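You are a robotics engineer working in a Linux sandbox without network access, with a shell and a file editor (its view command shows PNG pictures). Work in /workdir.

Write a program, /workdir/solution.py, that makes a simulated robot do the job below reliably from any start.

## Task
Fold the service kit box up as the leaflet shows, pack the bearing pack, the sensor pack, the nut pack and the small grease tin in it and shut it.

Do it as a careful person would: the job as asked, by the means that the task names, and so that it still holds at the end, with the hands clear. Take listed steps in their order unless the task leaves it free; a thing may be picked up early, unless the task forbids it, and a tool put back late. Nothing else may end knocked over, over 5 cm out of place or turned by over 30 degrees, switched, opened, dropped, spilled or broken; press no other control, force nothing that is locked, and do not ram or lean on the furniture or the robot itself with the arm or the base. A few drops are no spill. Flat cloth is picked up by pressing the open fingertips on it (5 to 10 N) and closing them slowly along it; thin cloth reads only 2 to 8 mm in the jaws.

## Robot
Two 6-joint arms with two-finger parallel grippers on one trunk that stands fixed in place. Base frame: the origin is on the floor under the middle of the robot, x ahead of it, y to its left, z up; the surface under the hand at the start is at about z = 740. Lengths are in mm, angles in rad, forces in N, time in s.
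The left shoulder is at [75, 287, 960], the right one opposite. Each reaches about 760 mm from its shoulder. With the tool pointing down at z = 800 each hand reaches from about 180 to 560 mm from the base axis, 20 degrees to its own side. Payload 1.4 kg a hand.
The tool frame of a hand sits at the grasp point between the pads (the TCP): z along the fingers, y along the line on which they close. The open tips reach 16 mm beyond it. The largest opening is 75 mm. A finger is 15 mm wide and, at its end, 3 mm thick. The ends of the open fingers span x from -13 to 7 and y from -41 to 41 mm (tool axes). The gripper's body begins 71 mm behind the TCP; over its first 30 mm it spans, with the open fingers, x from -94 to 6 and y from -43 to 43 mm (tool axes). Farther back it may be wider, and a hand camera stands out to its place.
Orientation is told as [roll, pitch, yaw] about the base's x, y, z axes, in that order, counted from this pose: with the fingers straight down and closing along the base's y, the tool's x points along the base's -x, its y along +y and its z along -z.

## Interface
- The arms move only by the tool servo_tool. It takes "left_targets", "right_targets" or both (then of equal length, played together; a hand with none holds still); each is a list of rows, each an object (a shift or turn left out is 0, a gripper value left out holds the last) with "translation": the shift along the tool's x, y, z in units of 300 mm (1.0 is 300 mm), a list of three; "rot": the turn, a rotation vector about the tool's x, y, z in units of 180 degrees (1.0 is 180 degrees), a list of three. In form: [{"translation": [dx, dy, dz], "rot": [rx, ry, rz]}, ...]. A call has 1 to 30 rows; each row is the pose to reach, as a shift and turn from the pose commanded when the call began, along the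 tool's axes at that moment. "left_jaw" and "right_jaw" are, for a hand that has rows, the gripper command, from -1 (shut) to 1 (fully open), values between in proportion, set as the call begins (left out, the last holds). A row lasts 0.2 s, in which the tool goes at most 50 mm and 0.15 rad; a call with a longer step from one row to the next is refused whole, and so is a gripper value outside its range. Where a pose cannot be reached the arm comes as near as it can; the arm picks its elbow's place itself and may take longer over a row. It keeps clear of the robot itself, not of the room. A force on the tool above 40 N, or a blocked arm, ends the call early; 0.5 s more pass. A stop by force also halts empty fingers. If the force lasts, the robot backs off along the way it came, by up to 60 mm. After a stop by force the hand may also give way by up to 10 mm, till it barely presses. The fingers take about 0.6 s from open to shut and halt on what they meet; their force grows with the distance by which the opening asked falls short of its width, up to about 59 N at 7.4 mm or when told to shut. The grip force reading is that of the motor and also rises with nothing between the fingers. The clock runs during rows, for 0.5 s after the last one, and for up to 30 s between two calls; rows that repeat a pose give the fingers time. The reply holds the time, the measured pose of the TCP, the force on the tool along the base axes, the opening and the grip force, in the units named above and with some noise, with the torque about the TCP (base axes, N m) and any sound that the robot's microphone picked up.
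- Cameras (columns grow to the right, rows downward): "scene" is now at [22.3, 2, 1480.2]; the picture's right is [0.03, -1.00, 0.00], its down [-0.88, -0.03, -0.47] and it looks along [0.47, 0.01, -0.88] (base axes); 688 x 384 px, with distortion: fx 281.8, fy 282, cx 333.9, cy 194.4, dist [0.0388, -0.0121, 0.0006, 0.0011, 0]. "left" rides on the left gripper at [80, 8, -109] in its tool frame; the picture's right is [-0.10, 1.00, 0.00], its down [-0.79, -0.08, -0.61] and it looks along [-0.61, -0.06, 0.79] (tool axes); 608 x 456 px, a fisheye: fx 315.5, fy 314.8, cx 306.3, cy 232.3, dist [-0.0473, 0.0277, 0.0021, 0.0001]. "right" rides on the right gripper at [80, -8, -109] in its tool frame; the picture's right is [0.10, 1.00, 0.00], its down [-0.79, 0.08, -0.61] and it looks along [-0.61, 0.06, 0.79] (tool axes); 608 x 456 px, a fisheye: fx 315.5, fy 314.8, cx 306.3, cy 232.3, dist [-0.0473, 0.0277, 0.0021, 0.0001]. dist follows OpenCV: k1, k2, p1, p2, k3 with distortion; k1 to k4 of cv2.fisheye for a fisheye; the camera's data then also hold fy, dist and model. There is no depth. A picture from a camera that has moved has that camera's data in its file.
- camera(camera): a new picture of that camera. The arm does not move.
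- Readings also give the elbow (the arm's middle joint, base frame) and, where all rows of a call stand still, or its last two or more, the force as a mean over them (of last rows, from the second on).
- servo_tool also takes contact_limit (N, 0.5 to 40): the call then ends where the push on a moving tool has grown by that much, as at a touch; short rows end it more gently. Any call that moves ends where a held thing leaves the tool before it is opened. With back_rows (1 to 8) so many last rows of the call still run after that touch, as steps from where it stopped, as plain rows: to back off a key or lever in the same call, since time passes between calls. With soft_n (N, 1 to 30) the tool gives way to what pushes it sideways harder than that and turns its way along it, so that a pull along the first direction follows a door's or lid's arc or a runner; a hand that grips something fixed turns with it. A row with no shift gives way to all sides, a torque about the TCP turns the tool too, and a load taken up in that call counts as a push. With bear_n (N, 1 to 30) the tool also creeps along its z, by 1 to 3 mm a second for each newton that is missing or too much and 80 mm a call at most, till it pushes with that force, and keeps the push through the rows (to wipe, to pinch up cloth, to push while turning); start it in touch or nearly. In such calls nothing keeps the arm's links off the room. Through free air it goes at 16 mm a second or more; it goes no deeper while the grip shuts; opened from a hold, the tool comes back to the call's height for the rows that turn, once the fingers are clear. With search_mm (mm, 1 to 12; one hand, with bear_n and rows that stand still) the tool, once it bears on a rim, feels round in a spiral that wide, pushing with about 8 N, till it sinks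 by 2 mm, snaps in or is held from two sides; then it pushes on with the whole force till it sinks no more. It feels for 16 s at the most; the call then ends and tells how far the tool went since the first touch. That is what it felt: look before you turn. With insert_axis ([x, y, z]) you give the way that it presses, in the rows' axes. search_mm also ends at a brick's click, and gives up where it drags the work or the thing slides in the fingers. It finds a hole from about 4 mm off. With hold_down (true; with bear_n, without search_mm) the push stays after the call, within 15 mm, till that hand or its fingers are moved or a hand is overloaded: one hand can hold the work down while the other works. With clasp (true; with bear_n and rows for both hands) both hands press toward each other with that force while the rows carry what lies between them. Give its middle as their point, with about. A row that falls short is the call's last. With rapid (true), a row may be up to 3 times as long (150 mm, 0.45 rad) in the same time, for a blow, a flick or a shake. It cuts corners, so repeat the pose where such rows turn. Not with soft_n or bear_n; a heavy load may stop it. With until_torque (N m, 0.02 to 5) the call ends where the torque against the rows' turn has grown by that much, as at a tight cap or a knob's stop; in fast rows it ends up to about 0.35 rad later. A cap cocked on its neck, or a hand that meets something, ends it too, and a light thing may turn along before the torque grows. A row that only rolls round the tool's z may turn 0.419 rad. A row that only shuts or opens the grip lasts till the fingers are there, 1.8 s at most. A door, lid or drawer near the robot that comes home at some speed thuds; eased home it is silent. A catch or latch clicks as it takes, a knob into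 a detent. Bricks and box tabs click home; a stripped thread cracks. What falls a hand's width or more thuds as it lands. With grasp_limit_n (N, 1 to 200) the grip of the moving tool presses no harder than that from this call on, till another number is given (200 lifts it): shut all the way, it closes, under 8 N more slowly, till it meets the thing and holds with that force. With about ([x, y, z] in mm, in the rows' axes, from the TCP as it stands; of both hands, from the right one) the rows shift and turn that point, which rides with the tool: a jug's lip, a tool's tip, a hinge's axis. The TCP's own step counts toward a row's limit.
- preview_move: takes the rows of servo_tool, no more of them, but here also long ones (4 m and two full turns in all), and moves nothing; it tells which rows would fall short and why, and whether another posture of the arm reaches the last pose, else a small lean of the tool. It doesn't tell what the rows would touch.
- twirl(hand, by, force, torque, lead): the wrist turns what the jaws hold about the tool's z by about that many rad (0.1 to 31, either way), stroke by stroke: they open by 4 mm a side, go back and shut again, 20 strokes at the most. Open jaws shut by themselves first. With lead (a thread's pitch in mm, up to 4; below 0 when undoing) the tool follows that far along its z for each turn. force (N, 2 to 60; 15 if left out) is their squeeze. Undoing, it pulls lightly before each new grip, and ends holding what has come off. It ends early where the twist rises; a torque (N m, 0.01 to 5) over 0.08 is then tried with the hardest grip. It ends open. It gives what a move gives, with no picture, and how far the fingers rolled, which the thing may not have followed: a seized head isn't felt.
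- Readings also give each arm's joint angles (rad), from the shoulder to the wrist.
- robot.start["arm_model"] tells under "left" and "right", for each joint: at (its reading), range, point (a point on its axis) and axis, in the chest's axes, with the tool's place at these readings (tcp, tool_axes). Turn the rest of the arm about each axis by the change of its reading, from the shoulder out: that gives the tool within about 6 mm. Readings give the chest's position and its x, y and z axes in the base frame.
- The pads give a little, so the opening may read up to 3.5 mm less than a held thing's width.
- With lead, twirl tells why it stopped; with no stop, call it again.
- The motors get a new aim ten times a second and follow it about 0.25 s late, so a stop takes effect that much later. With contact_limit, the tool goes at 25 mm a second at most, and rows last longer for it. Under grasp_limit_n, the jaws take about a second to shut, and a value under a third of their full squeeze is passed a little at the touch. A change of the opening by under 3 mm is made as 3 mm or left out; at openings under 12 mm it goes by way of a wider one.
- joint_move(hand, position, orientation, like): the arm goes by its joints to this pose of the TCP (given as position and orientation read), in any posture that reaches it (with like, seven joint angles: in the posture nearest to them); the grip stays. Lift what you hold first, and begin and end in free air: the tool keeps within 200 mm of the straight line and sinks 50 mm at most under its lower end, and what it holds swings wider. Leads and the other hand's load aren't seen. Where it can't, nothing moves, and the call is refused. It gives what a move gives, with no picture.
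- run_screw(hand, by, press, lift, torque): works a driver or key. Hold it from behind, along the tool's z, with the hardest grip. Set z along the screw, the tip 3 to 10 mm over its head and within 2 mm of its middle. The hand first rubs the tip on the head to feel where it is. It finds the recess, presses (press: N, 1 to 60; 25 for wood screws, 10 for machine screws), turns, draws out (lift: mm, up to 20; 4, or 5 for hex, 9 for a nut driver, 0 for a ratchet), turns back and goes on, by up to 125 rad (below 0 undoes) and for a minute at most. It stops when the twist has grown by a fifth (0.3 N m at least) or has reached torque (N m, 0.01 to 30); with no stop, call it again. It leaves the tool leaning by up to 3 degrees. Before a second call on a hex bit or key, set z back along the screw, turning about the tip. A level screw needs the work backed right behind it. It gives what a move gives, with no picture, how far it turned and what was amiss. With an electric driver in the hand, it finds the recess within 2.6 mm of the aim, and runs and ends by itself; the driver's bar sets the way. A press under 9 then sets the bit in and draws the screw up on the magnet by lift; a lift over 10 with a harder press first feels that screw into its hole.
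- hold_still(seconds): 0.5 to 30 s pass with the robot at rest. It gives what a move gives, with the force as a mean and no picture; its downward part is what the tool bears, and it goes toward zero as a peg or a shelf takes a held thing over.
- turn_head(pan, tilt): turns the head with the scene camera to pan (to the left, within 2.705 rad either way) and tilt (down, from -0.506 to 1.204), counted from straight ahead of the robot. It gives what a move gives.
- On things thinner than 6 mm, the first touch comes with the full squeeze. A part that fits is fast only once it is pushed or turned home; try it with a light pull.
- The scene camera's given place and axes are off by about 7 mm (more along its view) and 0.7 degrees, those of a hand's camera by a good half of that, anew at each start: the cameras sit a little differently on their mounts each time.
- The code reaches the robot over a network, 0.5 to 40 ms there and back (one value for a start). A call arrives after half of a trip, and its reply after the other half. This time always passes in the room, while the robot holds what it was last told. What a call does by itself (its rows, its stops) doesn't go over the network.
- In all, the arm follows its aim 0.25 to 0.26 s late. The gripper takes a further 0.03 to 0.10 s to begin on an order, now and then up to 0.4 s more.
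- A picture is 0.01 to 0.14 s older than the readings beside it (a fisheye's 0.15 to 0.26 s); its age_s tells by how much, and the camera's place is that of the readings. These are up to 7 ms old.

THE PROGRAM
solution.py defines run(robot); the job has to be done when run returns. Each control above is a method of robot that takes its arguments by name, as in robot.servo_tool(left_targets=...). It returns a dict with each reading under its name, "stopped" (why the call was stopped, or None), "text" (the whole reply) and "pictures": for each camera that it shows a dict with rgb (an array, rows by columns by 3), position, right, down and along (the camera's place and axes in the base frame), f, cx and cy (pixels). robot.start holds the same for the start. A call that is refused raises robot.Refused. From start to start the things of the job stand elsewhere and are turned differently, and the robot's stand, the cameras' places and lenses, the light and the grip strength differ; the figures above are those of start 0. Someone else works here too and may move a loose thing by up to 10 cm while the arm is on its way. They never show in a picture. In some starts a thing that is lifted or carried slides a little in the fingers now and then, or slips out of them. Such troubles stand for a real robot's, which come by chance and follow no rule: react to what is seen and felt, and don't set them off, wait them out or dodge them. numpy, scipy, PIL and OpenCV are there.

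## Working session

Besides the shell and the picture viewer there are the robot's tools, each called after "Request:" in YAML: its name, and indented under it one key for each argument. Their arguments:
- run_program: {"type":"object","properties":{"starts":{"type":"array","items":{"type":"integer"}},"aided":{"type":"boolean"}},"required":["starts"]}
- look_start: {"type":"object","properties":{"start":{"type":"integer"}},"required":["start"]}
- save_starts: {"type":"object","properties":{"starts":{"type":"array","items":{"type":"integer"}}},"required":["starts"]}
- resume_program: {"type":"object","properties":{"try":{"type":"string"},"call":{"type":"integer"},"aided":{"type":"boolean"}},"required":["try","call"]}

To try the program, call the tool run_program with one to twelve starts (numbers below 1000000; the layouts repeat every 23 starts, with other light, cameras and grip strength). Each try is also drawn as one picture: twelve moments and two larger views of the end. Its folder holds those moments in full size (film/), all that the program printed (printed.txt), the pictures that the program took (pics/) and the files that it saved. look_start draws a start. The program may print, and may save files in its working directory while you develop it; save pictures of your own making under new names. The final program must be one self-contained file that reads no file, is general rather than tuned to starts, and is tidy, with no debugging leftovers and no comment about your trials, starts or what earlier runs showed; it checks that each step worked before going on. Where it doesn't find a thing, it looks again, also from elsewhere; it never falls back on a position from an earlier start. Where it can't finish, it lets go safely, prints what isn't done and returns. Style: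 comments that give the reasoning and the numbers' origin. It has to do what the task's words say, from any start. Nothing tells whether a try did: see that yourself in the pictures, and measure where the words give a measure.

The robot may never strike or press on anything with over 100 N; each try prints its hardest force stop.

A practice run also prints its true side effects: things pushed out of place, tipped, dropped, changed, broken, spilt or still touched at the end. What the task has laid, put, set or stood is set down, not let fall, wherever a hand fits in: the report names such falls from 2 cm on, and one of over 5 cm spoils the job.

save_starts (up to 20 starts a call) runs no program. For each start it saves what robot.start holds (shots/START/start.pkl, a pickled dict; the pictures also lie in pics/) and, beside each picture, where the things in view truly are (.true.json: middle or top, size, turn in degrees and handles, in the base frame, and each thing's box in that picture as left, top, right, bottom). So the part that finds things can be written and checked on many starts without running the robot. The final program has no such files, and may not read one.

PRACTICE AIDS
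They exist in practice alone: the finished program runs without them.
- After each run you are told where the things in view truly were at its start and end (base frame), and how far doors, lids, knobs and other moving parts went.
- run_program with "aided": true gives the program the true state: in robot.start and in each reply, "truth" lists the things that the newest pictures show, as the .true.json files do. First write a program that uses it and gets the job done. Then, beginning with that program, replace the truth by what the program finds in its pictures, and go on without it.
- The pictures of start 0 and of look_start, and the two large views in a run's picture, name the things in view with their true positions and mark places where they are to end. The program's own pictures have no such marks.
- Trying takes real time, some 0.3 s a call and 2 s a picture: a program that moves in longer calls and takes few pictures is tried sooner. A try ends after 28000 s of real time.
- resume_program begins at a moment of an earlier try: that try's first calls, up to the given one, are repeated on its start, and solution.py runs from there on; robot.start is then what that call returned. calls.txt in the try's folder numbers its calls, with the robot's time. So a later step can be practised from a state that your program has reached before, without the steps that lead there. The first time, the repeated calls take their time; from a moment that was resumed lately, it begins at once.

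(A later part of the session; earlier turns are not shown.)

Request:
run_program:
  starts: [124,125,126,127,128,129,130,131,132,133,134,135]
  aided: true

```text
start 124: the program ran to its end; ended at 1641 s after 863 calls; force stops 1, the hardest at 40 N; side effects: none; picture: runs/120_start124/film.png
truly, at the start (base frame, mm): service kit box middle [445.0, 126.0, 741.0], turned 10.0 degrees; bearing pack middle [375.0, -242.0, 749.0], turned 27.0 degrees; service kit box inside top [444.0, 128.0, 743.0], turned 10.0 degrees; sensor pack middle [473.0, -209.0, 749.0], turned -4.0 degrees; nut pack middle [573.0, -173.0, 749.0], turned 33.0 degrees; small grease tin middle [635.0, -318.0, 749.0], turned -124.0 degrees; service kit box left side middle [329.0, 107.0, 741.0], turned to 0.0 degrees (shut 90.0, open 0.0); service kit box left front ear middle [346.0, 6.0, 741.0], turned to -0.0 degrees (shut 90.0, open 0.0); service kit box left back ear middle [312.0, 207.0, 741.0], turned to 0.0 degrees (shut 90.0, open 0.0); service kit box front wall middle [462.0, 26.0, 741.0], turned to -0.0 degrees (shut 90.0, open 0.0); service kit box wall top middle [466.0, -3.0, 741.0], turned to -0.0 degrees (shut 90.0, open 0.0); service kit box back wall middle [428.0, 227.0, 741.0], turned to -0.0 degrees (shut 90.0, open 0.0); service kit box inner wall middle [471.0, -31.0, 741.0], turned to -0.0 degrees (shut 90.0, open 0.0); service kit box left lid wing middle [306.0, 308.0, 741.0], turned to 0.0 degrees (shut 90.0, open 0.0); service kit box right side middle [560.0, 146.0, 741.0], turned to 0.0 degrees (shut 90.0, open 0.0); service kit box lid middle [412.0, 323.0, 741.0], turned to 0.0 degrees (shut 90.0, open 0.0)
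truly, at the end (base frame, mm): service kit box middle [391.0, 7.0, 741.0], turned -31.0 degrees; service kit box inside top [392.0, 8.0, 743.0], turned -31.0 degrees; service kit box left back ear middle [376.0, 102.0, 767.0], turned to 89.6 degrees (shut 90.0, open 0.0)
truly, parts that move: service kit box left side turns from 90 (shut) to 0 (open) degrees: 0 at the start, 0 to 140.2 on the way, 89.5 at the end; service kit box left front ear turns from 90 (shut) to 0 (open) degrees: -0 at the start, -8.4 to 149.5 on the way, 89.6 at the end; service kit box left back ear turns from 90 (shut) to 0 (open) degrees: 0 at the start, -8.6 to 149.1 on the way, 89.6 at the end; service kit box front wall turns from 90 (shut) to 0 (open) degrees: -0 at the start, -0.5 to 92 on the way, 89.4 at the end; service kit box wall top turns from 90 (shut) to 0 (open) degrees: -0 at the start, -0.2 to 88.9 on the way, 88 at the end; service kit box back wall turns from 90 (shut) to 0 (open) degrees: -0 at the start, -0.9 to 90.5 on the way, 89.8 at the end; service kit box inner wall turns from 90 (shut) to 0 (open) degrees: -0 at the start, -0 to 121.4 on the way, 91.2 at the end; service kit box left lid wing turns from 90 (shut) to 0 (open) degrees: 0 at the start, 0 to 159.1 on the way, 94.6 at the end
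DONE
end call 863 1641s real 2097s cpu 130s

start 125: the program ran to its end; ended at 1762 s after 927 calls; force stops 0; side effects: none; picture: runs/120_start125/film.png
truly, at the start (base frame, mm): service kit box middle [504.0, 282.0, 741.0], turned 2.0 degrees; bearing pack middle [522.0, -9.0, 749.0], turned 102.0 degrees; service kit box inside top [504.0, 284.0, 743.0], turned 2.0 degrees; sensor pack middle [513.0, -180.0, 749.0], turned 59.0 degrees; nut pack middle [393.0, -145.0, 749.0], turned -73.0 degrees; small grease tin middle [435.0, -71.0, 749.0], turned -180.0 degrees; service kit box left front ear middle [391.0, 176.0, 741.0], turned to -0.0 degrees (shut 90.0, open 0.0); service kit box left side middle [387.0, 278.0, 741.0], turned to 0.0 degrees (shut 90.0, open 0.0); service kit box front wall middle [508.0, 180.0, 741.0], turned to -0.0 degrees (shut 90.0, open 0.0); service kit box wall top middle [509.0, 151.0, 741.0], turned to -0.0 degrees (shut 90.0, open 0.0); service kit box left back ear middle [384.0, 380.0, 741.0], turned to 0.0 degrees (shut 90.0, open 0.0); service kit box inner wall middle [510.0, 123.0, 741.0], turned to -0.0 degrees (shut 90.0, open 0.0); service kit box back wall middle [501.0, 384.0, 741.0], turned to -0.0 degrees (shut 90.0, open 0.0); service kit box right front ear middle [625.0, 184.0, 741.0], turned to -0.0 degrees (shut 90.0, open 0.0); service kit box left lid wing middle [391.0, 481.0, 741.0], turned to 0.0 degrees (shut 90.0, open 0.0); service kit box right side middle [621.0, 287.0, 741.0], turned to 0.0 degrees (shut 90.0, open 0.0)
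truly, at the end (base frame, mm): service kit box middle [445.0, -4.0, 741.0], turned -1.0 degrees; bearing pack middle [389.0, 31.0, 770.0], turned 91.0 degrees; service kit box inside top [445.0, -2.0, 743.0], turned -1.0 degrees; sensor pack middle [479.0, -26.0, 752.0], turned -90.0 degrees; nut pack middle [402.0, -24.0, 752.0], turned -91.0 degrees; service kit box left lid wing middle [362.0, 187.0, 800.0], turned to 95.1 degrees (shut 90.0, open 0.0); service kit box left back ear middle [383.0, 74.0, 767.0], turned to 82.4 degrees (shut 90.0, open 0.0); service kit box lid middle [447.0, 189.0, 780.0], turned to -0.6 degrees (shut 90.0, open 0.0); service kit box left side middle [354.0, -3.0, 767.0], turned to 89.8 degrees (shut 90.0, open 0.0); service kit box back wall middle [446.0, 97.0, 750.0], turned to 18.8 degrees (shut 90.0, open 0.0); service kit box lid flap middle [448.0, 258.0, 824.0], turned to 70.5 degrees (shut 90.0, open 0.0); service kit box right back ear middle [509.0, 70.0, 767.0], turned to 87.2 degrees (shut 90.0, open 0.0); service kit box right lid wing middle [533.0, 186.0, 800.0], turned to 91.8 degrees (shut 90.0, open 0.0); service kit box wall top middle [444.0, -77.0, 793.0], turned to 88.1 degrees (shut 90.0, open 0.0); service kit box inner wall middle [444.0, -73.0, 768.0], turned to 91.1 degrees (shut 90.0, open 0.0); service kit box front wall middle [444.0, -80.0, 767.0], turned to 89.4 degrees (shut 90.0, open 0.0)
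truly, parts that move: service kit box left front ear turns from 90 (shut) to 0 (open) degrees: -0 at the start, -3.9 to 148.9 on the way, 89.6 at the end; service kit box left side turns from 90 (shut) to 0 (open) degrees: 0 at the start, 0 to 137.3 on the way, 89.8 at the end; service kit box front wall turns from 90 (shut) to 0 (open) degrees: -0 at the start, -0.7 to 92.5 on the way, 89.4 at the end; service kit box wall top turns from 90 (shut) to 0 (open) degrees: -0 at the start, -0.2 to 89.3 on the way, 88.1 at the end; service kit box left back ear turns from 90 (shut) to 0 (open) degrees: 0 at the start, -4 to 150.4 on the way, 82.4 at the end; service kit box inner wall turns from 90 (shut) to 0 (open) degrees: -0 at the start, -0 to 123.2 on the way, 91.1 at the end; service kit box back wall turns from 90 (shut) to 0 (open) degrees: -0 at the start, -1.2 to 51.9 on the way, 18.8 at the end; service kit box right front ear turns from 90 (shut) to 0 (open) degrees: -0 at the start, -2.7 to 150 on the way, 89.6 at the end
FAILED Defeat('the reaching for the small grease tin has not worked') 
end call 927 1762s real 2140s cpu 137s

start 126: the program ran to its end; ended at 1660 s after 873 calls; force stops 0; side effects: none; picture: runs/120_start126/film.png
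truly, at the start (base frame, mm): service kit box middle [329.0, 133.0, 741.0], turned 5.0 degrees; bearing pack middle [429.0, -118.0, 749.0], turned -113.0 degrees; service kit box inside top [329.0, 134.0, 743.0], turned 5.0 degrees; sensor pack middle [558.0, -38.0, 749.0], turned 165.0 degrees; nut pack middle [518.0, -277.0, 749.0], turned -90.0 degrees; small grease tin middle [265.0, -197.0, 749.0], turned 132.0 degrees; service kit box front wall middle [338.0, 31.0, 741.0], turned to -0.0 degrees (shut 90.0, open 0.0); service kit box left side middle [212.0, 123.0, 741.0], turned to -0.0 degrees (shut 90.0, open 0.0); service kit box wall top middle [340.0, 2.0, 741.0], turned to -0.0 degrees (shut 90.0, open 0.0); service kit box left front ear middle [221.0, 20.0, 741.0], turned to -0.0 degrees (shut 90.0, open 0.0); service kit box back wall middle [320.0, 235.0, 741.0], turned to -0.0 degrees (shut 90.0, open 0.0); service kit box right side middle [446.0, 143.0, 741.0], turned to 0.0 degrees (shut 90.0, open 0.0); service kit box inner wall middle [343.0, -26.0, 741.0], turned to -0.0 degrees (shut 90.0, open 0.0); service kit box right front ear middle [454.0, 41.0, 741.0], turned to -0.0 degrees (shut 90.0, open 0.0); service kit box left back ear middle [204.0, 224.0, 741.0], turned to 0.0 degrees (shut 90.0, open 0.0); service kit box right back ear middle [437.0, 244.0, 741.0], turned to 0.0 degrees (shut 90.0, open 0.0)
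truly, at the end (base frame, mm): service kit box middle [411.0, 19.0, 741.0], turned 9.0 degrees; service kit box inside top [411.0, 21.0, 743.0], turned 9.0 degrees; service kit box back wall middle [399.0, 96.0, 767.0], turned to 87.6 degrees (shut 90.0, open 0.0)
truly, parts that move: service kit box front wall turns from 90 (shut) to 0 (open) degrees: -0 at the start, -0.1 to 92.3 on the way, 89.4 at the end; service kit box left side turns from 90 (shut) to 0 (open) degrees: -0 at the start, -0 to 140.3 on the way, 89.5 at the end; service kit box wall top turns from 90 (shut) to 0 (open) degrees: -0 at the start, -0.2 to 90.3 on the way, 88 at the end; service kit box left front ear turns from 90 (shut) to 0 (open) degrees: -0 at the start, -8.7 to 149.5 on the way, 89.6 at the end; service kit box back wall turns from 90 (shut) to 0 (open) degrees: -0 at the start, -1.1 to 90.5 on the way, 87.6 at the end; service kit box right side turns from 90 (shut) to 0 (open) degrees: 0 at the start, 0 to 137.8 on the way, 89.6 at the end; service kit box inner wall turns from 90 (shut) to 0 (open) degrees: -0 at the start, -0 to 121.5 on the way, 91.2 at the end; service kit box right front ear turns from 90 (shut) to 0 (open) degrees: -0 at the start, -4.6 to 141.5 on the way, 89.6 at the end
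DONE
end call 873 1660s real 2093s cpu 145s

start 127: the program ran to its end; ended at 1778 s after 850 calls; force stops 1, the hardest at 40 N; side effects: none; picture: runs/120_start127/film.png
truly, at the start (base frame, mm): service kit box middle [426.0, 207.0, 741.0], turned 10.0 degrees; bearing pack middle [314.0, -142.0, 749.0], turned -99.0 degrees; service kit box inside top [426.0, 208.0, 743.0], turned 10.0 degrees; sensor pack middle [428.0, -252.0, 749.0], turned -5.0 degrees; nut pack middle [494.0, -110.0, 749.0], turned 72.0 degrees; small grease tin middle [303.0, -262.0, 749.0], turned 134.0 degrees; service kit box left front ear middle [329.0, 85.0, 741.0], turned to -0.0 degrees (shut 90.0, open 0.0); service kit box left side middle [311.0, 186.0, 741.0], turned to 0.0 degrees (shut 90.0, open 0.0); service kit box wall top middle [449.0, 77.0, 741.0], turned to -0.0 degrees (shut 90.0, open 0.0); service kit box front wall middle [444.0, 106.0, 741.0], turned to -0.0 degrees (shut 90.0, open 0.0); service kit box inner wall middle [454.0, 49.0, 741.0], turned to -0.0 degrees (shut 90.0, open 0.0); service kit box left back ear middle [293.0, 286.0, 741.0], turned to 0.0 degrees (shut 90.0, open 0.0); service kit box back wall middle [408.0, 307.0, 741.0], turned to -0.0 degrees (shut 90.0, open 0.0); service kit box right front ear middle [559.0, 126.0, 741.0], turned to -0.0 degrees (shut 90.0, open 0.0); service kit box right side middle [541.0, 227.0, 741.0], turned to 0.0 degrees (shut 90.0, open 0.0); service kit box left lid wing middle [285.0, 387.0, 741.0], turned to 0.0 degrees (shut 90.0, open 0.0)
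truly, at the end (base frame, mm): service kit box middle [398.0, 25.0, 741.0], turned 9.0 degrees; service kit box back wall middle [386.0, 102.0, 767.0], turned to 87.5 degrees (shut 90.0, open 0.0)
truly, parts that move: service kit box left front ear turns from 90 (shut) to 0 (open) degrees: -0 at the start, -13 to 149.9 on the way, 89.6 at the end; service kit box left side turns from 90 (shut) to 0 (open) degrees: 0 at the start, 0 to 142.4 on the way, 89.6 at the end; service kit box wall top turns from 90 (shut) to 0 (open) degrees: -0 at the start, -0.2 to 89.4 on the way, 88.4 at the end; service kit box front wall turns from 90 (shut) to 0 (open) degrees: -0 at the start, -0.9 to 91.8 on the way, 89.4 at the end; service kit box inner wall turns from 90 (shut) to 0 (open) degrees: -0 at the start, -0 to 120.6 on the way, 90.8 at the end; service kit box left back ear turns from 90 (shut) to 0 (open) degrees: 0 at the start, -13.3 to 150.8 on the way, 89.4 at the end; service kit box back wall turns from 90 (shut) to 0 (open) degrees: -0 at the start, -1.1 to 90.5 on the way, 87.5 at the end; service kit box right front ear turns from 90 (shut) to 0 (open) degrees: -0 at the start, -3.6 to 141.1 on the way, 89.6 at the end
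DONE
end call 850 1778s real 2515s cpu 417s

start 128: the program ran to its end; ended at 1752 s after 924 calls; force stops 0; side effects: none; picture: runs/120_start128/film.png
truly, at the start (base frame, mm): service kit box middle [494.0, 169.0, 741.0], turned 6.0 degrees; bearing pack middle [600.0, -197.0, 749.0], turned 53.0 degrees; service kit box inside top [494.0, 170.0, 743.0], turned 6.0 degrees; sensor pack middle [499.0, -220.0, 749.0], turned -80.0 degrees; nut pack middle [595.0, -112.0, 749.0], turned 157.0 degrees; small grease tin middle [395.0, -93.0, 749.0], turned 143.0 degrees; service kit box left front ear middle [388.0, 54.0, 741.0], turned to -0.0 degrees (shut 90.0, open 0.0); service kit box left side middle [377.0, 156.0, 741.0], turned to 0.0 degrees (shut 90.0, open 0.0); service kit box left back ear middle [367.0, 257.0, 741.0], turned to 0.0 degrees (shut 90.0, open 0.0); service kit box front wall middle [505.0, 67.0, 741.0], turned to -0.0 degrees (shut 90.0, open 0.0); service kit box wall top middle [508.0, 38.0, 741.0], turned to -0.0 degrees (shut 90.0, open 0.0); service kit box inner wall middle [511.0, 10.0, 741.0], turned to -0.0 degrees (shut 90.0, open 0.0); service kit box back wall middle [483.0, 270.0, 741.0], turned to -0.0 degrees (shut 90.0, open 0.0); service kit box left lid wing middle [366.0, 358.0, 741.0], turned to 0.0 degrees (shut 90.0, open 0.0); service kit box lid middle [472.0, 367.0, 741.0], turned to 0.0 degrees (shut 90.0, open 0.0); service kit box right front ear middle [621.0, 79.0, 741.0], turned to -0.0 degrees (shut 90.0, open 0.0)
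truly, at the end (base frame, mm): service kit box middle [442.0, -45.0, 741.0], turned -10.0 degrees; service kit box inside top [442.0, -43.0, 743.0], turned -10.0 degrees; service kit box wall top middle [429.0, -117.0, 793.0], turned to 87.7 degrees (shut 90.0, open 0.0); service kit box front wall middle [428.0, -121.0, 767.0], turned to 89.4 degrees (shut 90.0, open 0.0); service kit box inner wall middle [430.0, -114.0, 768.0], turned to 91.5 degrees (shut 90.0, open 0.0); service kit box lid flap middle [431.0, -109.0, 771.0], turned to 87.2 degrees (shut 90.0, open 0.0)
truly, parts that move: service kit box left front ear turns from 90 (shut) to 0 (open) degrees: -0 at the start, -17 to 149.5 on the way, 89.6 at the end; service kit box left side turns from 90 (shut) to 0 (open) degrees: 0 at the start, 0 to 143.9 on the way, 89.6 at the end; service kit box left back ear turns from 90 (shut) to 0 (open) degrees: 0 at the start, -17.2 to 149.6 on the way, 89.4 at the end; service kit box front wall turns from 90 (shut) to 0 (open) degrees: -0 at the start, -0.1 to 91.4 on the way, 89.4 at the end; service kit box wall top turns from 90 (shut) to 0 (open) degrees: -0 at the start, -0.1 to 88.4 on the way, 87.7 at the end; service kit box inner wall turns from 90 (shut) to 0 (open) degrees: -0 at the start, -0 to 121.3 on the way, 91.5 at the end; service kit box back wall turns from 90 (shut) to 0 (open) degrees: -0 at the start, -0.9 to 90.5 on the way, 87.5 at the end; service kit box left lid wing turns from 90 (shut) to 0 (open) degrees: 0 at the start, 0 to 156.9 on the way, 93.2 at the end
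DONE
end call 924 1752s real 2205s cpu 165s

start 129: the program ran to its end; ended at 1629 s after 856 calls; force stops 0; side effects: none; picture: runs/120_start129/film.png
truly, at the start (base frame, mm): service kit box middle [474.0, 154.0, 741.0], turned 19.0 degrees; bearing pack middle [577.0, -271.0, 749.0], turned 104.0 degrees; service kit box inside top [474.0, 156.0, 743.0], turned 19.0 degrees; sensor pack middle [519.0, -126.0, 749.0], turned -30.0 degrees; nut pack middle [617.0, -90.0, 749.0], turned -51.0 degrees; small grease tin middle [349.0, -180.0, 749.0], turned -100.0 degrees; service kit box left side middle [364.0, 116.0, 741.0], turned to 0.0 degrees (shut 90.0, open 0.0); service kit box left front ear middle [397.0, 19.0, 741.0], turned to -0.0 degrees (shut 90.0, open 0.0); service kit box left back ear middle [331.0, 212.0, 741.0], turned to 0.0 degrees (shut 90.0, open 0.0); service kit box front wall middle [508.0, 57.0, 741.0], turned to -0.0 degrees (shut 90.0, open 0.0); service kit box back wall middle [441.0, 251.0, 741.0], turned to -0.0 degrees (shut 90.0, open 0.0); service kit box wall top middle [517.0, 30.0, 741.0], turned to -0.0 degrees (shut 90.0, open 0.0); service kit box left lid wing middle [308.0, 311.0, 741.0], turned to 0.0 degrees (shut 90.0, open 0.0); service kit box inner wall middle [527.0, 3.0, 741.0], turned to -0.0 degrees (shut 90.0, open 0.0); service kit box lid middle [409.0, 342.0, 741.0], turned to 0.0 degrees (shut 90.0, open 0.0); service kit box right side middle [585.0, 192.0, 741.0], turned to 0.0 degrees (shut 90.0, open 0.0)
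truly, at the end (base frame, mm): service kit box middle [408.0, 24.0, 741.0], turned 9.0 degrees; service kit box inside top [408.0, 26.0, 743.0], turned 9.0 degrees; service kit box back wall middle [396.0, 101.0, 767.0], turned to 87.7 degrees (shut 90.0, open 0.0); service kit box left back ear middle [335.0, 87.0, 767.0], turned to 89.5 degrees (shut 90.0, open 0.0)
truly, parts that move: service kit box left side turns from 90 (shut) to 0 (open) degrees: 0 at the start, 0 to 144.6 on the way, 89.6 at the end; service kit box left front ear turns from 90 (shut) to 0 (open) degrees: -0 at the start, -18.8 to 149.4 on the way, 89.6 at the end; service kit box left back ear turns from 90 (shut) to 0 (open) degrees: 0 at the start, -19.1 to 150.1 on the way, 89.5 at the end; service kit box front wall turns from 90 (shut) to 0 (open) degrees: -0 at the start, -0.1 to 90.8 on the way, 89.4 at the end; service kit box back wall turns from 90 (shut) to 0 (open) degrees: -0 at the start, -1.1 to 90.5 on the way, 87.7 at the end; service kit box wall top turns from 90 (shut) to 0 (open) degrees: -0 at the start, -0.2 to 88.8 on the way, 87 at the end; service kit box left lid wing turns from 90 (shut) to 0 (open) degrees: 0 at the start, 0 to 159.1 on the way, 94.5 at the end; service kit box inner wall turns from 90 (shut) to 0 (open) degrees: -0 at the start, -0 to 121.2 on the way, 92.2 at the end
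DONE
end call 856 1629s real 2078s cpu 145s

start 130: the program ran to its end; ended at 1693 s after 856 calls; force stops 0; side effects: none; picture: runs/120_start130/film.png
truly, at the start (base frame, mm): service kit box middle [555.0, 146.0, 741.0], turned 37.0 degrees; bearing pack middle [614.0, -122.0, 749.0], turned 105.0 degrees; service kit box inside top [554.0, 147.0, 743.0], turned 37.0 degrees; sensor pack middle [524.0, -108.0, 749.0], turned 12.0 degrees; nut pack middle [429.0, -121.0, 749.0], turned 7.0 degrees; small grease tin middle [369.0, -261.0, 749.0], turned -106.0 degrees; service kit box left back ear middle [400.0, 156.0, 741.0], turned to 0.0 degrees (shut 90.0, open 0.0); service kit box left lid wing middle [347.0, 243.0, 741.0], turned to 0.0 degrees (shut 90.0, open 0.0); service kit box left side middle [461.0, 75.0, 741.0], turned to 0.0 degrees (shut 90.0, open 0.0); service kit box back wall middle [493.0, 227.0, 741.0], turned to -0.0 degrees (shut 90.0, open 0.0); service kit box lid middle [434.0, 304.0, 741.0], turned to 0.0 degrees (shut 90.0, open 0.0); service kit box left front ear middle [524.0, -7.0, 741.0], turned to -0.0 degrees (shut 90.0, open 0.0); service kit box lid flap middle [378.0, 378.0, 741.0], turned to 0.0 degrees (shut 90.0, open 0.0); service kit box front wall middle [617.0, 64.0, 741.0], turned to -0.0 degrees (shut 90.0, open 0.0); service kit box right lid wing middle [517.0, 371.0, 741.0], turned to 0.0 degrees (shut 90.0, open 0.0); service kit box right back ear middle [586.0, 298.0, 741.0], turned to 0.0 degrees (shut 90.0, open 0.0)
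truly, at the end (base frame, mm): service kit box middle [401.0, 39.0, 741.0], turned -11.0 degrees; service kit box left back ear middle [353.0, 124.0, 767.0], turned to 89.6 degrees (shut 90.0, open 0.0); service kit box back wall middle [416.0, 115.0, 767.0], turned to 89.4 degrees (shut 90.0, open 0.0)
truly, parts that move: service kit box left back ear turns from 90 (shut) to 0 (open) degrees: 0 at the start, -10.9 to 149.9 on the way, 89.6 at the end; service kit box left lid wing turns from 90 (shut) to 0 (open) degrees: 0 at the start, 0 to 162 on the way, 96.4 at the end; service kit box left side turns from 90 (shut) to 0 (open) degrees: 0 at the start, 0 to 141.3 on the way, 89.5 at the end; service kit box back wall turns from 90 (shut) to 0 (open) degrees: -0 at the start, -1.1 to 90.5 on the way, 89.4 at the end; service kit box lid turns from 90 (shut) to 0 (open) degrees: 0 at the start, -7.2 to 93.3 on the way, 93.3 at the end; service kit box left front ear turns from 90 (shut) to 0 (open) degrees: -0 at the start, -10.7 to 149.4 on the way, 89.6 at the end; service kit box lid flap turns from 90 (shut) to 0 (open) degrees: 0 at the start, 0 to 119.8 on the way, 86.8 at the end; service kit box front wall turns from 90 (shut) to 0 (open) degrees: -0 at the start, -0.1 to 92 on the way, 89.4 at the end
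DONE
end call 856 1693s real 2244s cpu 231s

start 131: the program ran to its end; ended at 1907 s after 978 calls; force stops 0; side effects: none; picture: runs/120_start131/film.png
truly, at the start (base frame, mm): service kit box middle [425.0, 211.0, 741.0], turned -14.0 degrees; bearing pack middle [505.0, -7.0, 749.0], turned -131.0 degrees; service kit box inside top [426.0, 213.0, 743.0], turned -14.0 degrees; sensor pack middle [410.0, -41.0, 749.0], turned 94.0 degrees; nut pack middle [402.0, -110.0, 749.0], turned -57.0 degrees; small grease tin middle [707.0, -70.0, 749.0], turned 0.0 degrees; service kit box left side middle [311.0, 239.0, 741.0], turned to -0.0 degrees (shut 90.0, open 0.0); service kit box left front ear middle [287.0, 139.0, 741.0], turned to -0.0 degrees (shut 90.0, open 0.0); service kit box front wall middle [401.0, 112.0, 741.0], turned to -0.0 degrees (shut 90.0, open 0.0); service kit box wall top middle [395.0, 84.0, 741.0], turned to -0.0 degrees (shut 90.0, open 0.0); service kit box inner wall middle [388.0, 56.0, 741.0], turned to -0.0 degrees (shut 90.0, open 0.0); service kit box left back ear middle [335.0, 337.0, 741.0], turned to 0.0 degrees (shut 90.0, open 0.0); service kit box back wall middle [449.0, 311.0, 741.0], turned to -0.0 degrees (shut 90.0, open 0.0); service kit box right side middle [539.0, 184.0, 741.0], turned to 0.0 degrees (shut 90.0, open 0.0); service kit box right front ear middle [515.0, 84.0, 741.0], turned to -0.0 degrees (shut 90.0, open 0.0); service kit box right back ear middle [563.0, 283.0, 741.0], turned to 0.0 degrees (shut 90.0, open 0.0)
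truly, at the end (base frame, mm): service kit box middle [414.0, 54.0, 741.0], turned -7.0 degrees; service kit box inside top [414.0, 55.0, 743.0], turned -7.0 degrees; service kit box left back ear middle [361.0, 134.0, 767.0], turned to 89.4 degrees (shut 90.0, open 0.0); service kit box back wall middle [424.0, 131.0, 767.0], turned to 87.6 degrees (shut 90.0, open 0.0)
truly, parts that move: service kit box left side turns from 90 (shut) to 0 (open) degrees: -0 at the start, -0 to 142.5 on the way, 89.5 at the end; service kit box left front ear turns from 90 (shut) to 0 (open) degrees: -0 at the start, -17.4 to 150.1 on the way, 89.6 at the end; service kit box front wall turns from 90 (shut) to 0 (open) degrees: -0 at the start, -0.3 to 91.6 on the way, 89.4 at the end; service kit box wall top turns from 90 (shut) to 0 (open) degrees: -0 at the start, -0.2 to 89.9 on the way, 88.5 at the end; service kit box inner wall turns from 90 (shut) to 0 (open) degrees: -0 at the start, -0 to 122.7 on the way, 90.7 at the end; service kit box left back ear turns from 90 (shut) to 0 (open) degrees: 0 at the start, -16.4 to 148.9 on the way, 89.4 at the end; service kit box back wall turns from 90 (shut) to 0 (open) degrees: -0 at the start, -1.2 to 90.5 on the way, 87.6 at the end; service kit box right side turns from 90 (shut) to 0 (open) degrees: 0 at the start, 0 to 136 on the way, 89.5 at the end
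DONE
end call 978 1907s real 2385s cpu 303s

start 132: the program ran to its end; ended at 1720 s after 868 calls; force stops 0; side effects: none; picture: runs/120_start132/film.png
truly, at the start (base frame, mm): service kit box middle [366.0, 372.0, 741.0], turned 33.0 degrees; bearing pack middle [405.0, -175.0, 749.0], turned 107.0 degrees; service kit box inside top [365.0, 374.0, 743.0], turned 33.0 degrees; sensor pack middle [287.0, -4.0, 749.0], turned 92.0 degrees; nut pack middle [381.0, 75.0, 749.0], turned 109.0 degrees; small grease tin middle [296.0, -136.0, 749.0], turned 21.0 degrees; service kit box left front ear middle [325.0, 222.0, 741.0], turned to -0.0 degrees (shut 90.0, open 0.0); service kit box left side middle [268.0, 308.0, 741.0], turned to 0.0 degrees (shut 90.0, open 0.0); service kit box front wall middle [422.0, 287.0, 741.0], turned to -0.0 degrees (shut 90.0, open 0.0); service kit box wall top middle [438.0, 263.0, 741.0], turned to -0.0 degrees (shut 90.0, open 0.0); service kit box inner wall middle [454.0, 239.0, 741.0], turned to -0.0 degrees (shut 90.0, open 0.0); service kit box left back ear middle [212.0, 393.0, 741.0], turned to 0.0 degrees (shut 90.0, open 0.0); service kit box back wall middle [309.0, 458.0, 741.0], turned to -0.0 degrees (shut 90.0, open 0.0); service kit box right front ear middle [520.0, 351.0, 741.0], turned to -0.0 degrees (shut 90.0, open 0.0); service kit box right side middle [463.0, 437.0, 741.0], turned to -0.0 degrees (shut 90.0, open 0.0); service kit box right back ear middle [407.0, 522.0, 741.0], turned to 0.0 degrees (shut 90.0, open 0.0)
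truly, at the end (base frame, mm): service kit box middle [400.0, 31.0, 741.0], turned 10.0 degrees; service kit box back wall middle [387.0, 107.0, 767.0], turned to 87.6 degrees (shut 90.0, open 0.0); service kit box left back ear middle [325.0, 92.0, 767.0], turned to 89.4 degrees (shut 90.0, open 0.0)
truly, parts that move: service kit box left front ear turns from 90 (shut) to 0 (open) degrees: -0 at the start, -10.7 to 149.8 on the way, 89.6 at the end; service kit box left side turns from 90 (shut) to 0 (open) degrees: 0 at the start, 0 to 141.3 on the way, 89.5 at the end; service kit box front wall turns from 90 (shut) to 0 (open) degrees: -0 at the start, -0.2 to 91.4 on the way, 89.4 at the end; service kit box wall top turns from 90 (shut) to 0 (open) degrees: -0 at the start, -0.2 to 89.2 on the way, 86.5 at the end; service kit box inner wall turns from 90 (shut) to 0 (open) degrees: -0 at the start, -0 to 123.1 on the way, 92.7 at the end; service kit box left back ear turns from 90 (shut) to 0 (open) degrees: 0 at the start, -11 to 150 on the way, 89.4 at the end; service kit box back wall turns from 90 (shut) to 0 (open) degrees: -0 at the start, -1.1 to 90.5 on the way, 87.6 at the end; service kit box right front ear turns from 90 (shut) to 0 (open) degrees: -0 at the start, -6.7 to 141.5 on the way, 90.6 at the end
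DONE
end call 868 1720s real 2088s cpu 171s

start 133: the program ran to its end; ended at 1777 s after 921 calls; force stops 0; side effects: none; picture: runs/120_start133/film.png
truly, at the start (base frame, mm): service kit box middle [402.0, 145.0, 741.0], turned -36.0 degrees; bearing pack middle [445.0, -81.0, 749.0], turned 31.0 degrees; service kit box inside top [403.0, 147.0, 743.0], turned -36.0 degrees; sensor pack middle [310.0, -74.0, 749.0], turned -89.0 degrees; nut pack middle [347.0, -147.0, 749.0], turned -134.0 degrees; small grease tin middle [538.0, -173.0, 749.0], turned 74.0 degrees; service kit box left front ear middle [247.0, 130.0, 741.0], turned to -0.0 degrees (shut 90.0, open 0.0); service kit box front wall middle [343.0, 62.0, 741.0], turned to -0.0 degrees (shut 90.0, open 0.0); service kit box wall top middle [326.0, 39.0, 741.0], turned to -0.0 degrees (shut 90.0, open 0.0); service kit box left side middle [307.0, 214.0, 741.0], turned to 0.0 degrees (shut 90.0, open 0.0); service kit box inner wall middle [309.0, 16.0, 741.0], turned to -0.0 degrees (shut 90.0, open 0.0); service kit box right front ear middle [438.0, -6.0, 741.0], turned to -0.0 degrees (shut 90.0, open 0.0); service kit box left back ear middle [366.0, 296.0, 741.0], turned to 0.0 degrees (shut 90.0, open 0.0); service kit box back wall middle [462.0, 228.0, 741.0], turned to -0.0 degrees (shut 90.0, open 0.0); service kit box right side middle [497.0, 77.0, 741.0], turned to 0.0 degrees (shut 90.0, open 0.0); service kit box right back ear middle [556.0, 160.0, 741.0], turned to 0.0 degrees (shut 90.0, open 0.0)
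truly, at the end (base frame, mm): service kit box middle [411.0, 28.0, 741.0], turned 10.0 degrees; service kit box inside top [410.0, 30.0, 743.0], turned 10.0 degrees; nut pack middle [369.0, -1.0, 752.0], turned -80.0 degrees; service kit box back wall middle [396.0, 105.0, 767.0], turned to 87.5 degrees (shut 90.0, open 0.0)
truly, parts that move: service kit box left front ear turns from 90 (shut) to 0 (open) degrees: -0 at the start, -25.6 to 149.6 on the way, 89.6 at the end; service kit box front wall turns from 90 (shut) to 0 (open) degrees: -0 at the start, -0.7 to 90.7 on the way, 89.4 at the end; service kit box wall top turns from 90 (shut) to 0 (open) degrees: -0 at the start, -0 to 90.4 on the way, 89 at the end; service kit box left side turns from 90 (shut) to 0 (open) degrees: 0 at the start, 0 to 147 on the way, 89.5 at the end; service kit box inner wall turns from 90 (shut) to 0 (open) degrees: -0 at the start, -0 to 120.9 on the way, 90.2 at the end; service kit box right front ear turns from 90 (shut) to 0 (open) degrees: -0 at the start, -5.6 to 148.9 on the way, 89.6 at the end; service kit box left back ear turns from 90 (shut) to 0 (open) degrees: 0 at the start, -26 to 149.3 on the way, 89.4 at the end; service kit box back wall turns from 90 (shut) to 0 (open) degrees: -0 at the start, -1.1 to 90.5 on the way, 87.5 at the end
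DONE
end call 921 1777s real 2284s cpu 164s

start 134: the program ran to its end; ended at 1691 s after 860 calls; force stops 0; side effects: none; picture: runs/120_start134/film.png
truly, at the start (base frame, mm): service kit box middle [447.0, 259.0, 741.0], turned 3.0 degrees; bearing pack middle [364.0, -80.0, 749.0], turned 26.0 degrees; service kit box inside top [447.0, 261.0, 743.0], turned 3.0 degrees; sensor pack middle [301.0, 28.0, 749.0], turned 9.0 degrees; nut pack middle [527.0, -42.0, 749.0], turned -133.0 degrees; small grease tin middle [389.0, -230.0, 749.0], turned 67.0 degrees; service kit box left front ear middle [335.0, 151.0, 741.0], turned to -0.0 degrees (shut 90.0, open 0.0); service kit box left side middle [330.0, 253.0, 741.0], turned to 0.0 degrees (shut 90.0, open 0.0); service kit box front wall middle [452.0, 157.0, 741.0], turned to -0.0 degrees (shut 90.0, open 0.0); service kit box wall top middle [453.0, 128.0, 741.0], turned to -0.0 degrees (shut 90.0, open 0.0); service kit box inner wall middle [454.0, 100.0, 741.0], turned to -0.0 degrees (shut 90.0, open 0.0); service kit box left back ear middle [325.0, 355.0, 741.0], turned to 0.0 degrees (shut 90.0, open 0.0); service kit box back wall middle [442.0, 361.0, 741.0], turned to -0.0 degrees (shut 90.0, open 0.0); service kit box right front ear middle [568.0, 162.0, 741.0], turned to -0.0 degrees (shut 90.0, open 0.0); service kit box right side middle [564.0, 265.0, 741.0], turned to 0.0 degrees (shut 90.0, open 0.0); service kit box left lid wing middle [331.0, 456.0, 741.0], turned to 0.0 degrees (shut 90.0, open 0.0)
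truly, at the end (base frame, mm): service kit box middle [405.0, 48.0, 741.0], turned -11.0 degrees; service kit box left back ear middle [358.0, 132.0, 767.0], turned to 89.7 degrees (shut 90.0, open 0.0); service kit box back wall middle [420.0, 123.0, 767.0], turned to 90.1 degrees (shut 90.0, open 0.0)
truly, parts that move: service kit box left front ear turns from 90 (shut) to 0 (open) degrees: -0 at the start, -15.1 to 149.4 on the way, 89.6 at the end; service kit box left side turns from 90 (shut) to 0 (open) degrees: 0 at the start, 0 to 143.3 on the way, 89.5 at the end; service kit box front wall turns from 90 (shut) to 0 (open) degrees: -0 at the start, -0.1 to 92.1 on the way, 89.4 at the end; service kit box wall top turns from 90 (shut) to 0 (open) degrees: -0 at the start, -0.1 to 90.4 on the way, 88.8 at the end; service kit box inner wall turns from 90 (shut) to 0 (open) degrees: -0 at the start, -0 to 122.9 on the way, 90.4 at the end; service kit box left back ear turns from 90 (shut) to 0 (open) degrees: 0 at the start, -15.8 to 150 on the way, 89.7 at the end; service kit box back wall turns from 90 (shut) to 0 (open) degrees: -0 at the start, -1.2 to 90.5 on the way, 90.1 at the end; service kit box right front ear turns from 90 (shut) to 0 (open) degrees: -0 at the start, -4.1 to 141.8 on the way, 89.6 at the end
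DONE
end call 860 1691s real 2236s cpu 215s

start 135: the program ran to its end; ended at 1601 s after 811 calls; force stops 0; side effects: none; picture: runs/120_start135/film.png
truly, at the start (base frame, mm): service kit box middle [485.0, 268.0, 741.0], turned 32.0 degrees; bearing pack middle [404.0, -221.0, 749.0], turned 30.0 degrees; service kit box inside top [484.0, 269.0, 743.0], turned 32.0 degrees; sensor pack middle [617.0, -125.0, 749.0], turned 88.0 degrees; nut pack middle [374.0, 8.0, 749.0], turned 128.0 degrees; small grease tin middle [528.0, -126.0, 749.0], turned 60.0 degrees; service kit box left side middle [385.0, 206.0, 741.0], turned to 0.0 degrees (shut 90.0, open 0.0); service kit box left back ear middle [332.0, 293.0, 741.0], turned to 0.0 degrees (shut 90.0, open 0.0); service kit box left front ear middle [440.0, 119.0, 741.0], turned to -0.0 degrees (shut 90.0, open 0.0); service kit box back wall middle [431.0, 355.0, 741.0], turned to -0.0 degrees (shut 90.0, open 0.0); service kit box front wall middle [539.0, 181.0, 741.0], turned to -0.0 degrees (shut 90.0, open 0.0); service kit box left lid wing middle [288.0, 384.0, 741.0], turned to 0.0 degrees (shut 90.0, open 0.0); service kit box wall top middle [554.0, 157.0, 741.0], turned to -0.0 degrees (shut 90.0, open 0.0); service kit box lid middle [380.0, 437.0, 741.0], turned to -0.0 degrees (shut 90.0, open 0.0); service kit box inner wall middle [569.0, 132.0, 741.0], turned to -0.0 degrees (shut 90.0, open 0.0); service kit box right side middle [584.0, 330.0, 741.0], turned to -0.0 degrees (shut 90.0, open 0.0)
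truly, at the end (base frame, mm): service kit box middle [401.0, 42.0, 741.0], turned -12.0 degrees; service kit box left back ear middle [354.0, 127.0, 767.0], turned to 89.4 degrees (shut 90.0, open 0.0); service kit box back wall middle [417.0, 118.0, 767.0], turned to 87.5 degrees (shut 90.0, open 0.0)
truly, parts that move: service kit box left side turns from 90 (shut) to 0 (open) degrees: 0 at the start, 0 to 144.3 on the way, 89.5 at the end; service kit box left back ear turns from 90 (shut) to 0 (open) degrees: 0 at the start, -18.4 to 150.6 on the way, 89.4 at the end; service kit box left front ear turns from 90 (shut) to 0 (open) degrees: -0 at the start, -18.1 to 149.3 on the way, 89.6 at the end; service kit box back wall turns from 90 (shut) to 0 (open) degrees: -0 at the start, -1.1 to 90.5 on the way, 87.5 at the end; service kit box front wall turns from 90 (shut) to 0 (open) degrees: -0 at the start, -1.4 to 92.1 on the way, 89.4 at the end; service kit box left lid wing turns from 90 (shut) to 0 (open) degrees: 0 at the start, 0 to 157.9 on the way, 94.2 at the end; service kit box wall top turns from 90 (shut) to 0 (open) degrees: -0 at the start, -0.3 to 90.2 on the way, 88.6 at the end; service kit box lid turns from 90 (shut) to 0 (open) degrees: -0 at the start, -10.8 to 92.4 on the way, 92.4 at the end
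DONE
end call 811 1600s real 2085s cpu 211s
```

```bash
cd /workdir; python3 dev/sm.py 120; grep -n "carry\|rake\|grasp\|pack\|tin" runs/120_start125/log.txt | cut -c1-220
```

```text
120_start124 Ps+ Ss+ D Ps- <STOP 40 N> <the hand was stopped> Ps- Ss- Tbe- Pt Tfe- Tbe+ cse D Tfe+ Sf Riw Siw Pfl Pfl Pw- Pw- Sw- Pw+ Pw+ Sw+ Lb Bfl cbe cse D cnu csm SHUTl | DONE
120_start125 Ps- Ps- Ss- cse cnu csm cbe D Ps+ Ps+ Ss+ Tbe- Pt Pt Pt Tfe- Tbe+ cse cnu D Tfe+ Sf Riw Siw Pfl D Pw+ <f the left arm's reach> Pw- Sw- Pw+ Sw+ Lb Bfl cbe LOST cse LOST cnu LOST csm LOST | FAILED Defeat('the reaching for the small grease tin has not
120_start126 Ps+ Ps+ Ss+ cbe cse D Ps- Ss- Pt Pt Pt Tfe- Tbe- Tbe+ D Tfe+ Sf Riw Siw Pfl Pw- Pw- Sw- D Pw+ Sw+ Lb D Bfl cbe LOST cse cnu csm SHUTl | DONE
120_start127 Ps- Ps- Ss- Ps+ <STOP 40 N> <the hand was stopped> Ps+ Ss+ Pt Tbe- Tbe+ cbe <it is not held> cnu D Tfe- D Tfe+ Sf Riw Siw Pfl Pw+ Pw- Pw- Sw- D Sw+ Lb D Bfl cbe cse cnu csm SHUTl | DONE
120_start128 Sb Ps- Sb Ps- Ss- cnu csm D Ps+ Ps+ Ss+ Tbe- Pt Tfe- Tbe+ csm cse D Tfe+ Sf Riw Siw Pfl D Pw+ Pw- Sw- Sw+ D Lb Bfl cbe cse D cnu csm LOST SHUTl | DONE
120_start129 Ps- Ps- Ss- cse D Ps+ Ss+ Pt Pt Pt Tfe- Tbe+ D Tbe- Tfe+ Sf Riw Siw Pfl Pw- Pw- Sw- Pw+ D Sw+ Lb D Bfl cbe LOST cse LOST cnu csm SHUTl | DONE
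120_start130 Ps- Ps- Ss- cnu cse D Ps+ Ps+ Ss+ Pt Pt Pt Tfe- Tbe+ D Tbe- Tfe+ Sf Riw Siw Pfl Pw+ Pw- Sw- Sw+ Lb Bfl cbe cse cnu csm SHUTl | DONE
120_start131 Ps+ Ps- <STOP > <the hand was stopped> Ss+ <e left hand is held up> LOST Ss+ Ss+ Ss+ Ps- Ss- <STOP > Tbe- Pt Tbe+ cnu cse cbe D Tfe- D Tfe+ Sf LOST Riw Siw Pfl Pw+ Pw- Pw- Sw- Sw+ Lb Bfl cbe cse cnu rsm csm csm SHUTl | DONE
120_start132 Ps+ Ps+ Ss+ Ps- Ss- Pt Tbe+ cbe <STOP left the tool> <it is not held> csm cse cnu D Tfe- D Tbe- Tfe+ Sf Riw Siw Pfl Pw- Pw- Sw- D Pw+ Sw+ Lb D Bfl cbe cse cnu csm SHUTl LOST | DONE
120_start133 Ps+ Ss+ Ps- Ps- Ss- Tbe- Pt Pt Pt cnu cbe cse D Tfe- Tbe+ D Tfe+ Sf Riw Siw Pfl Pw- Pw- Sw- D Pw+ Sw+ Lb D Bfl cbe cse cnu csm SHUTl | DONE
120_start134 Ps+ Ps+ Ps- Ss- Ss+ Pt Tbe- Tbe+ cbe cnu cse D Tfe- D Tfe+ Sf Riw Siw Pfl Pw- Pw- Sw- Pw+ Sw+ Lb Bfl cbe cse LOST cnu csm SHUTl | DONE
120_start135 Ps- Ps- Ss- Ps+ Ps+ Ss+ Tbe- Tbe+ Pt csm cnu D Tfe- D Tfe+ Sf Riw Siw Pfl Pw+ Pw- Sw- Sw+ Lb Bfl cbe cse cnu LOST csm <STOP left the tool> <it is not held> csm SHUTl | DONE
17:-- carry call 100 189s real 404s box [519.1 274.4  -1.2]
18:== carry sensor pack: right z [ 0.  -0.3 -1. ] [ 520.  -180.7] -> [ 500. -220.  740.] call 100
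19:grasp 203s call 107  | r [   7.5 -459.9    3.6] want [   8.6 -459.3    3.6] F [ 1.1 -0.3  2.9] w 35.3 8.1
20:-- carry call 118 219s real 428s box [519.1 274.4  -1.2]
21:== carry nut pack: right z [ 0.  0. -1.] [ 400.2 -146.7] -> [ 420. -220.  740.] call 118
23:grasp 233s call 125  | r [-111.4 -424.6    3.4] want [-113.  -424.9    3.6] F [-0.3 -0.9  0.6] w 39.5 9.9
25:-- carry call 135 245s real 449s box [519.  274.7  -1.3]
26:== carry small grease tin: right z [ 0.2  0.1 -1. ] [440.7 -72. ] -> [ 580. -180.  740.] call 135
27:grasp 258s call 142  | r [ -69.6 -352.     4.3] want [ -70.7 -352.3    3.6] F [-0.8 -0.1  2.9] w 42.5 8.1
28:-- carry call 152 270s real 471s box [518.8 275.3  -1.4]
29:== carry bearing pack: right z [ 0.   0.5 -0.9] [528.  -10.9] -> [ 580. -260.  740.] call 152
30:grasp 286s call 159  | r [  18.5 -285.3    4.9] want [  16.5 -285.7    5. ] F [ 0.1 -0.1  1.8] w 39.8 14.7
83:-- carry call 399 781s real 999s box [444.   73.3  25.9]
84:== carry sensor pack: right z [ 0.  0. -1.] [ 497.8 -220.9] -> [ 500. -280.  740.] call 399
85:grasp 799s call 406  | r [ -81.  -289.3    2.6] want [ -81.  -288.9    3.6] F [ 0.5 -0.   0.3] w 35.2 11.6
86:-- carry call 416 811s real 1025s box [443.8  73.1  25.8]
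87:== carry nut pack: right z [ 0.  0. -1.] [ 416.9 -219.8] -> [ 400. -260.  740.] call 416
88:grasp 824s call 423  | r [-149.3 -251.6    2.7] want [-151.7 -250.6    3.6] F [0.3 0.1 0.8] w 39.4 10.4
153:-- carry call 806 1548s real 1917s box [447.6  -6.2  -0.4]
154:== carry bearing pack: right z [ 0.  -0.5 -0.9] [ 599.6 -260.4] -> [409.8  28.1 743. ] call 806
156:grasp 1559s call 811  | r [ 157.6 -253.2    4.9] want [ 157.3 -251.7    5. ] F [ 0.2 -0.4  2.8] w 40.3 12.7
159:-- carry call 821 1575s real 1952s box [448.5  -7.   -0.4]
160:== carry sensor pack: right z [ 0.  -0.3 -1. ] [ 495.8 -278.9] -> [484.3 -29.3 743. ] call 821
162:grasp 1588s call 828 be-=82 | r [  47.2 -272.1    4.1] want [  47.3 -271.8    3.6] F [-0.8 -0.5  4.1] w 35.1 11.5
163:-- carry call 839 1603s real 1987s box [449.3  -7.1  -0.5]
164:== carry nut pack: right z [ 0.  0. -1.] [ 398. -262.] -> [406.1 -28.7 743. ] call 839
166:grasp 1618s call 846 be-=82 | r [ -44.7 -255.9    2.6] want [ -47.8 -258.     3.6] F [-1.  -0.4 -0.4] w 39.4 12.0
169:-- carry call 857 1633s real 2019s box [448.7  -7.   -0.6]
170:== carry small grease tin: right z [-0.2  0.4 -0.9] [ 580.  -181.3] -> [492.1  26.5 743. ] call 857
176:-- carry call 876 1665s real 2054s box [447.8  -6.1  -0.3]
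177:-- carry call 876 1665s real 2054s box [447.8  -6.1  -0.3]
178:-- rake call 876 1665s real 2054s box [447.8  -6.1  -0.3]
186:-- carry call 893 1700s real 2084s box [447.9  -6.3  -0.4]
187:-- carry call 893 1700s real 2084s box [447.9  -6.3  -0.4]
188:-- rake call 893 1700s real 2084s box [447.9  -6.3  -0.4]
193:-- carry call 910 1732s real 2113s box [448.2  -5.5  -0.3]
194:-- carry call 910 1732s real 2113s box [448.2  -5.5  -0.3]
195:-- rake call 910 1732s real 2113s box [448.2  -5.5  -0.3]
200:-- carry call 927 1762s real 2139s box [447.7  -6.8  -0.4]
201:-- carry call 927 1762s real 2140s box [447.7  -6.8  -0.4]
202:-- rake call 927 1762s real 2140s box [447.7  -6.8  -0.4]
```

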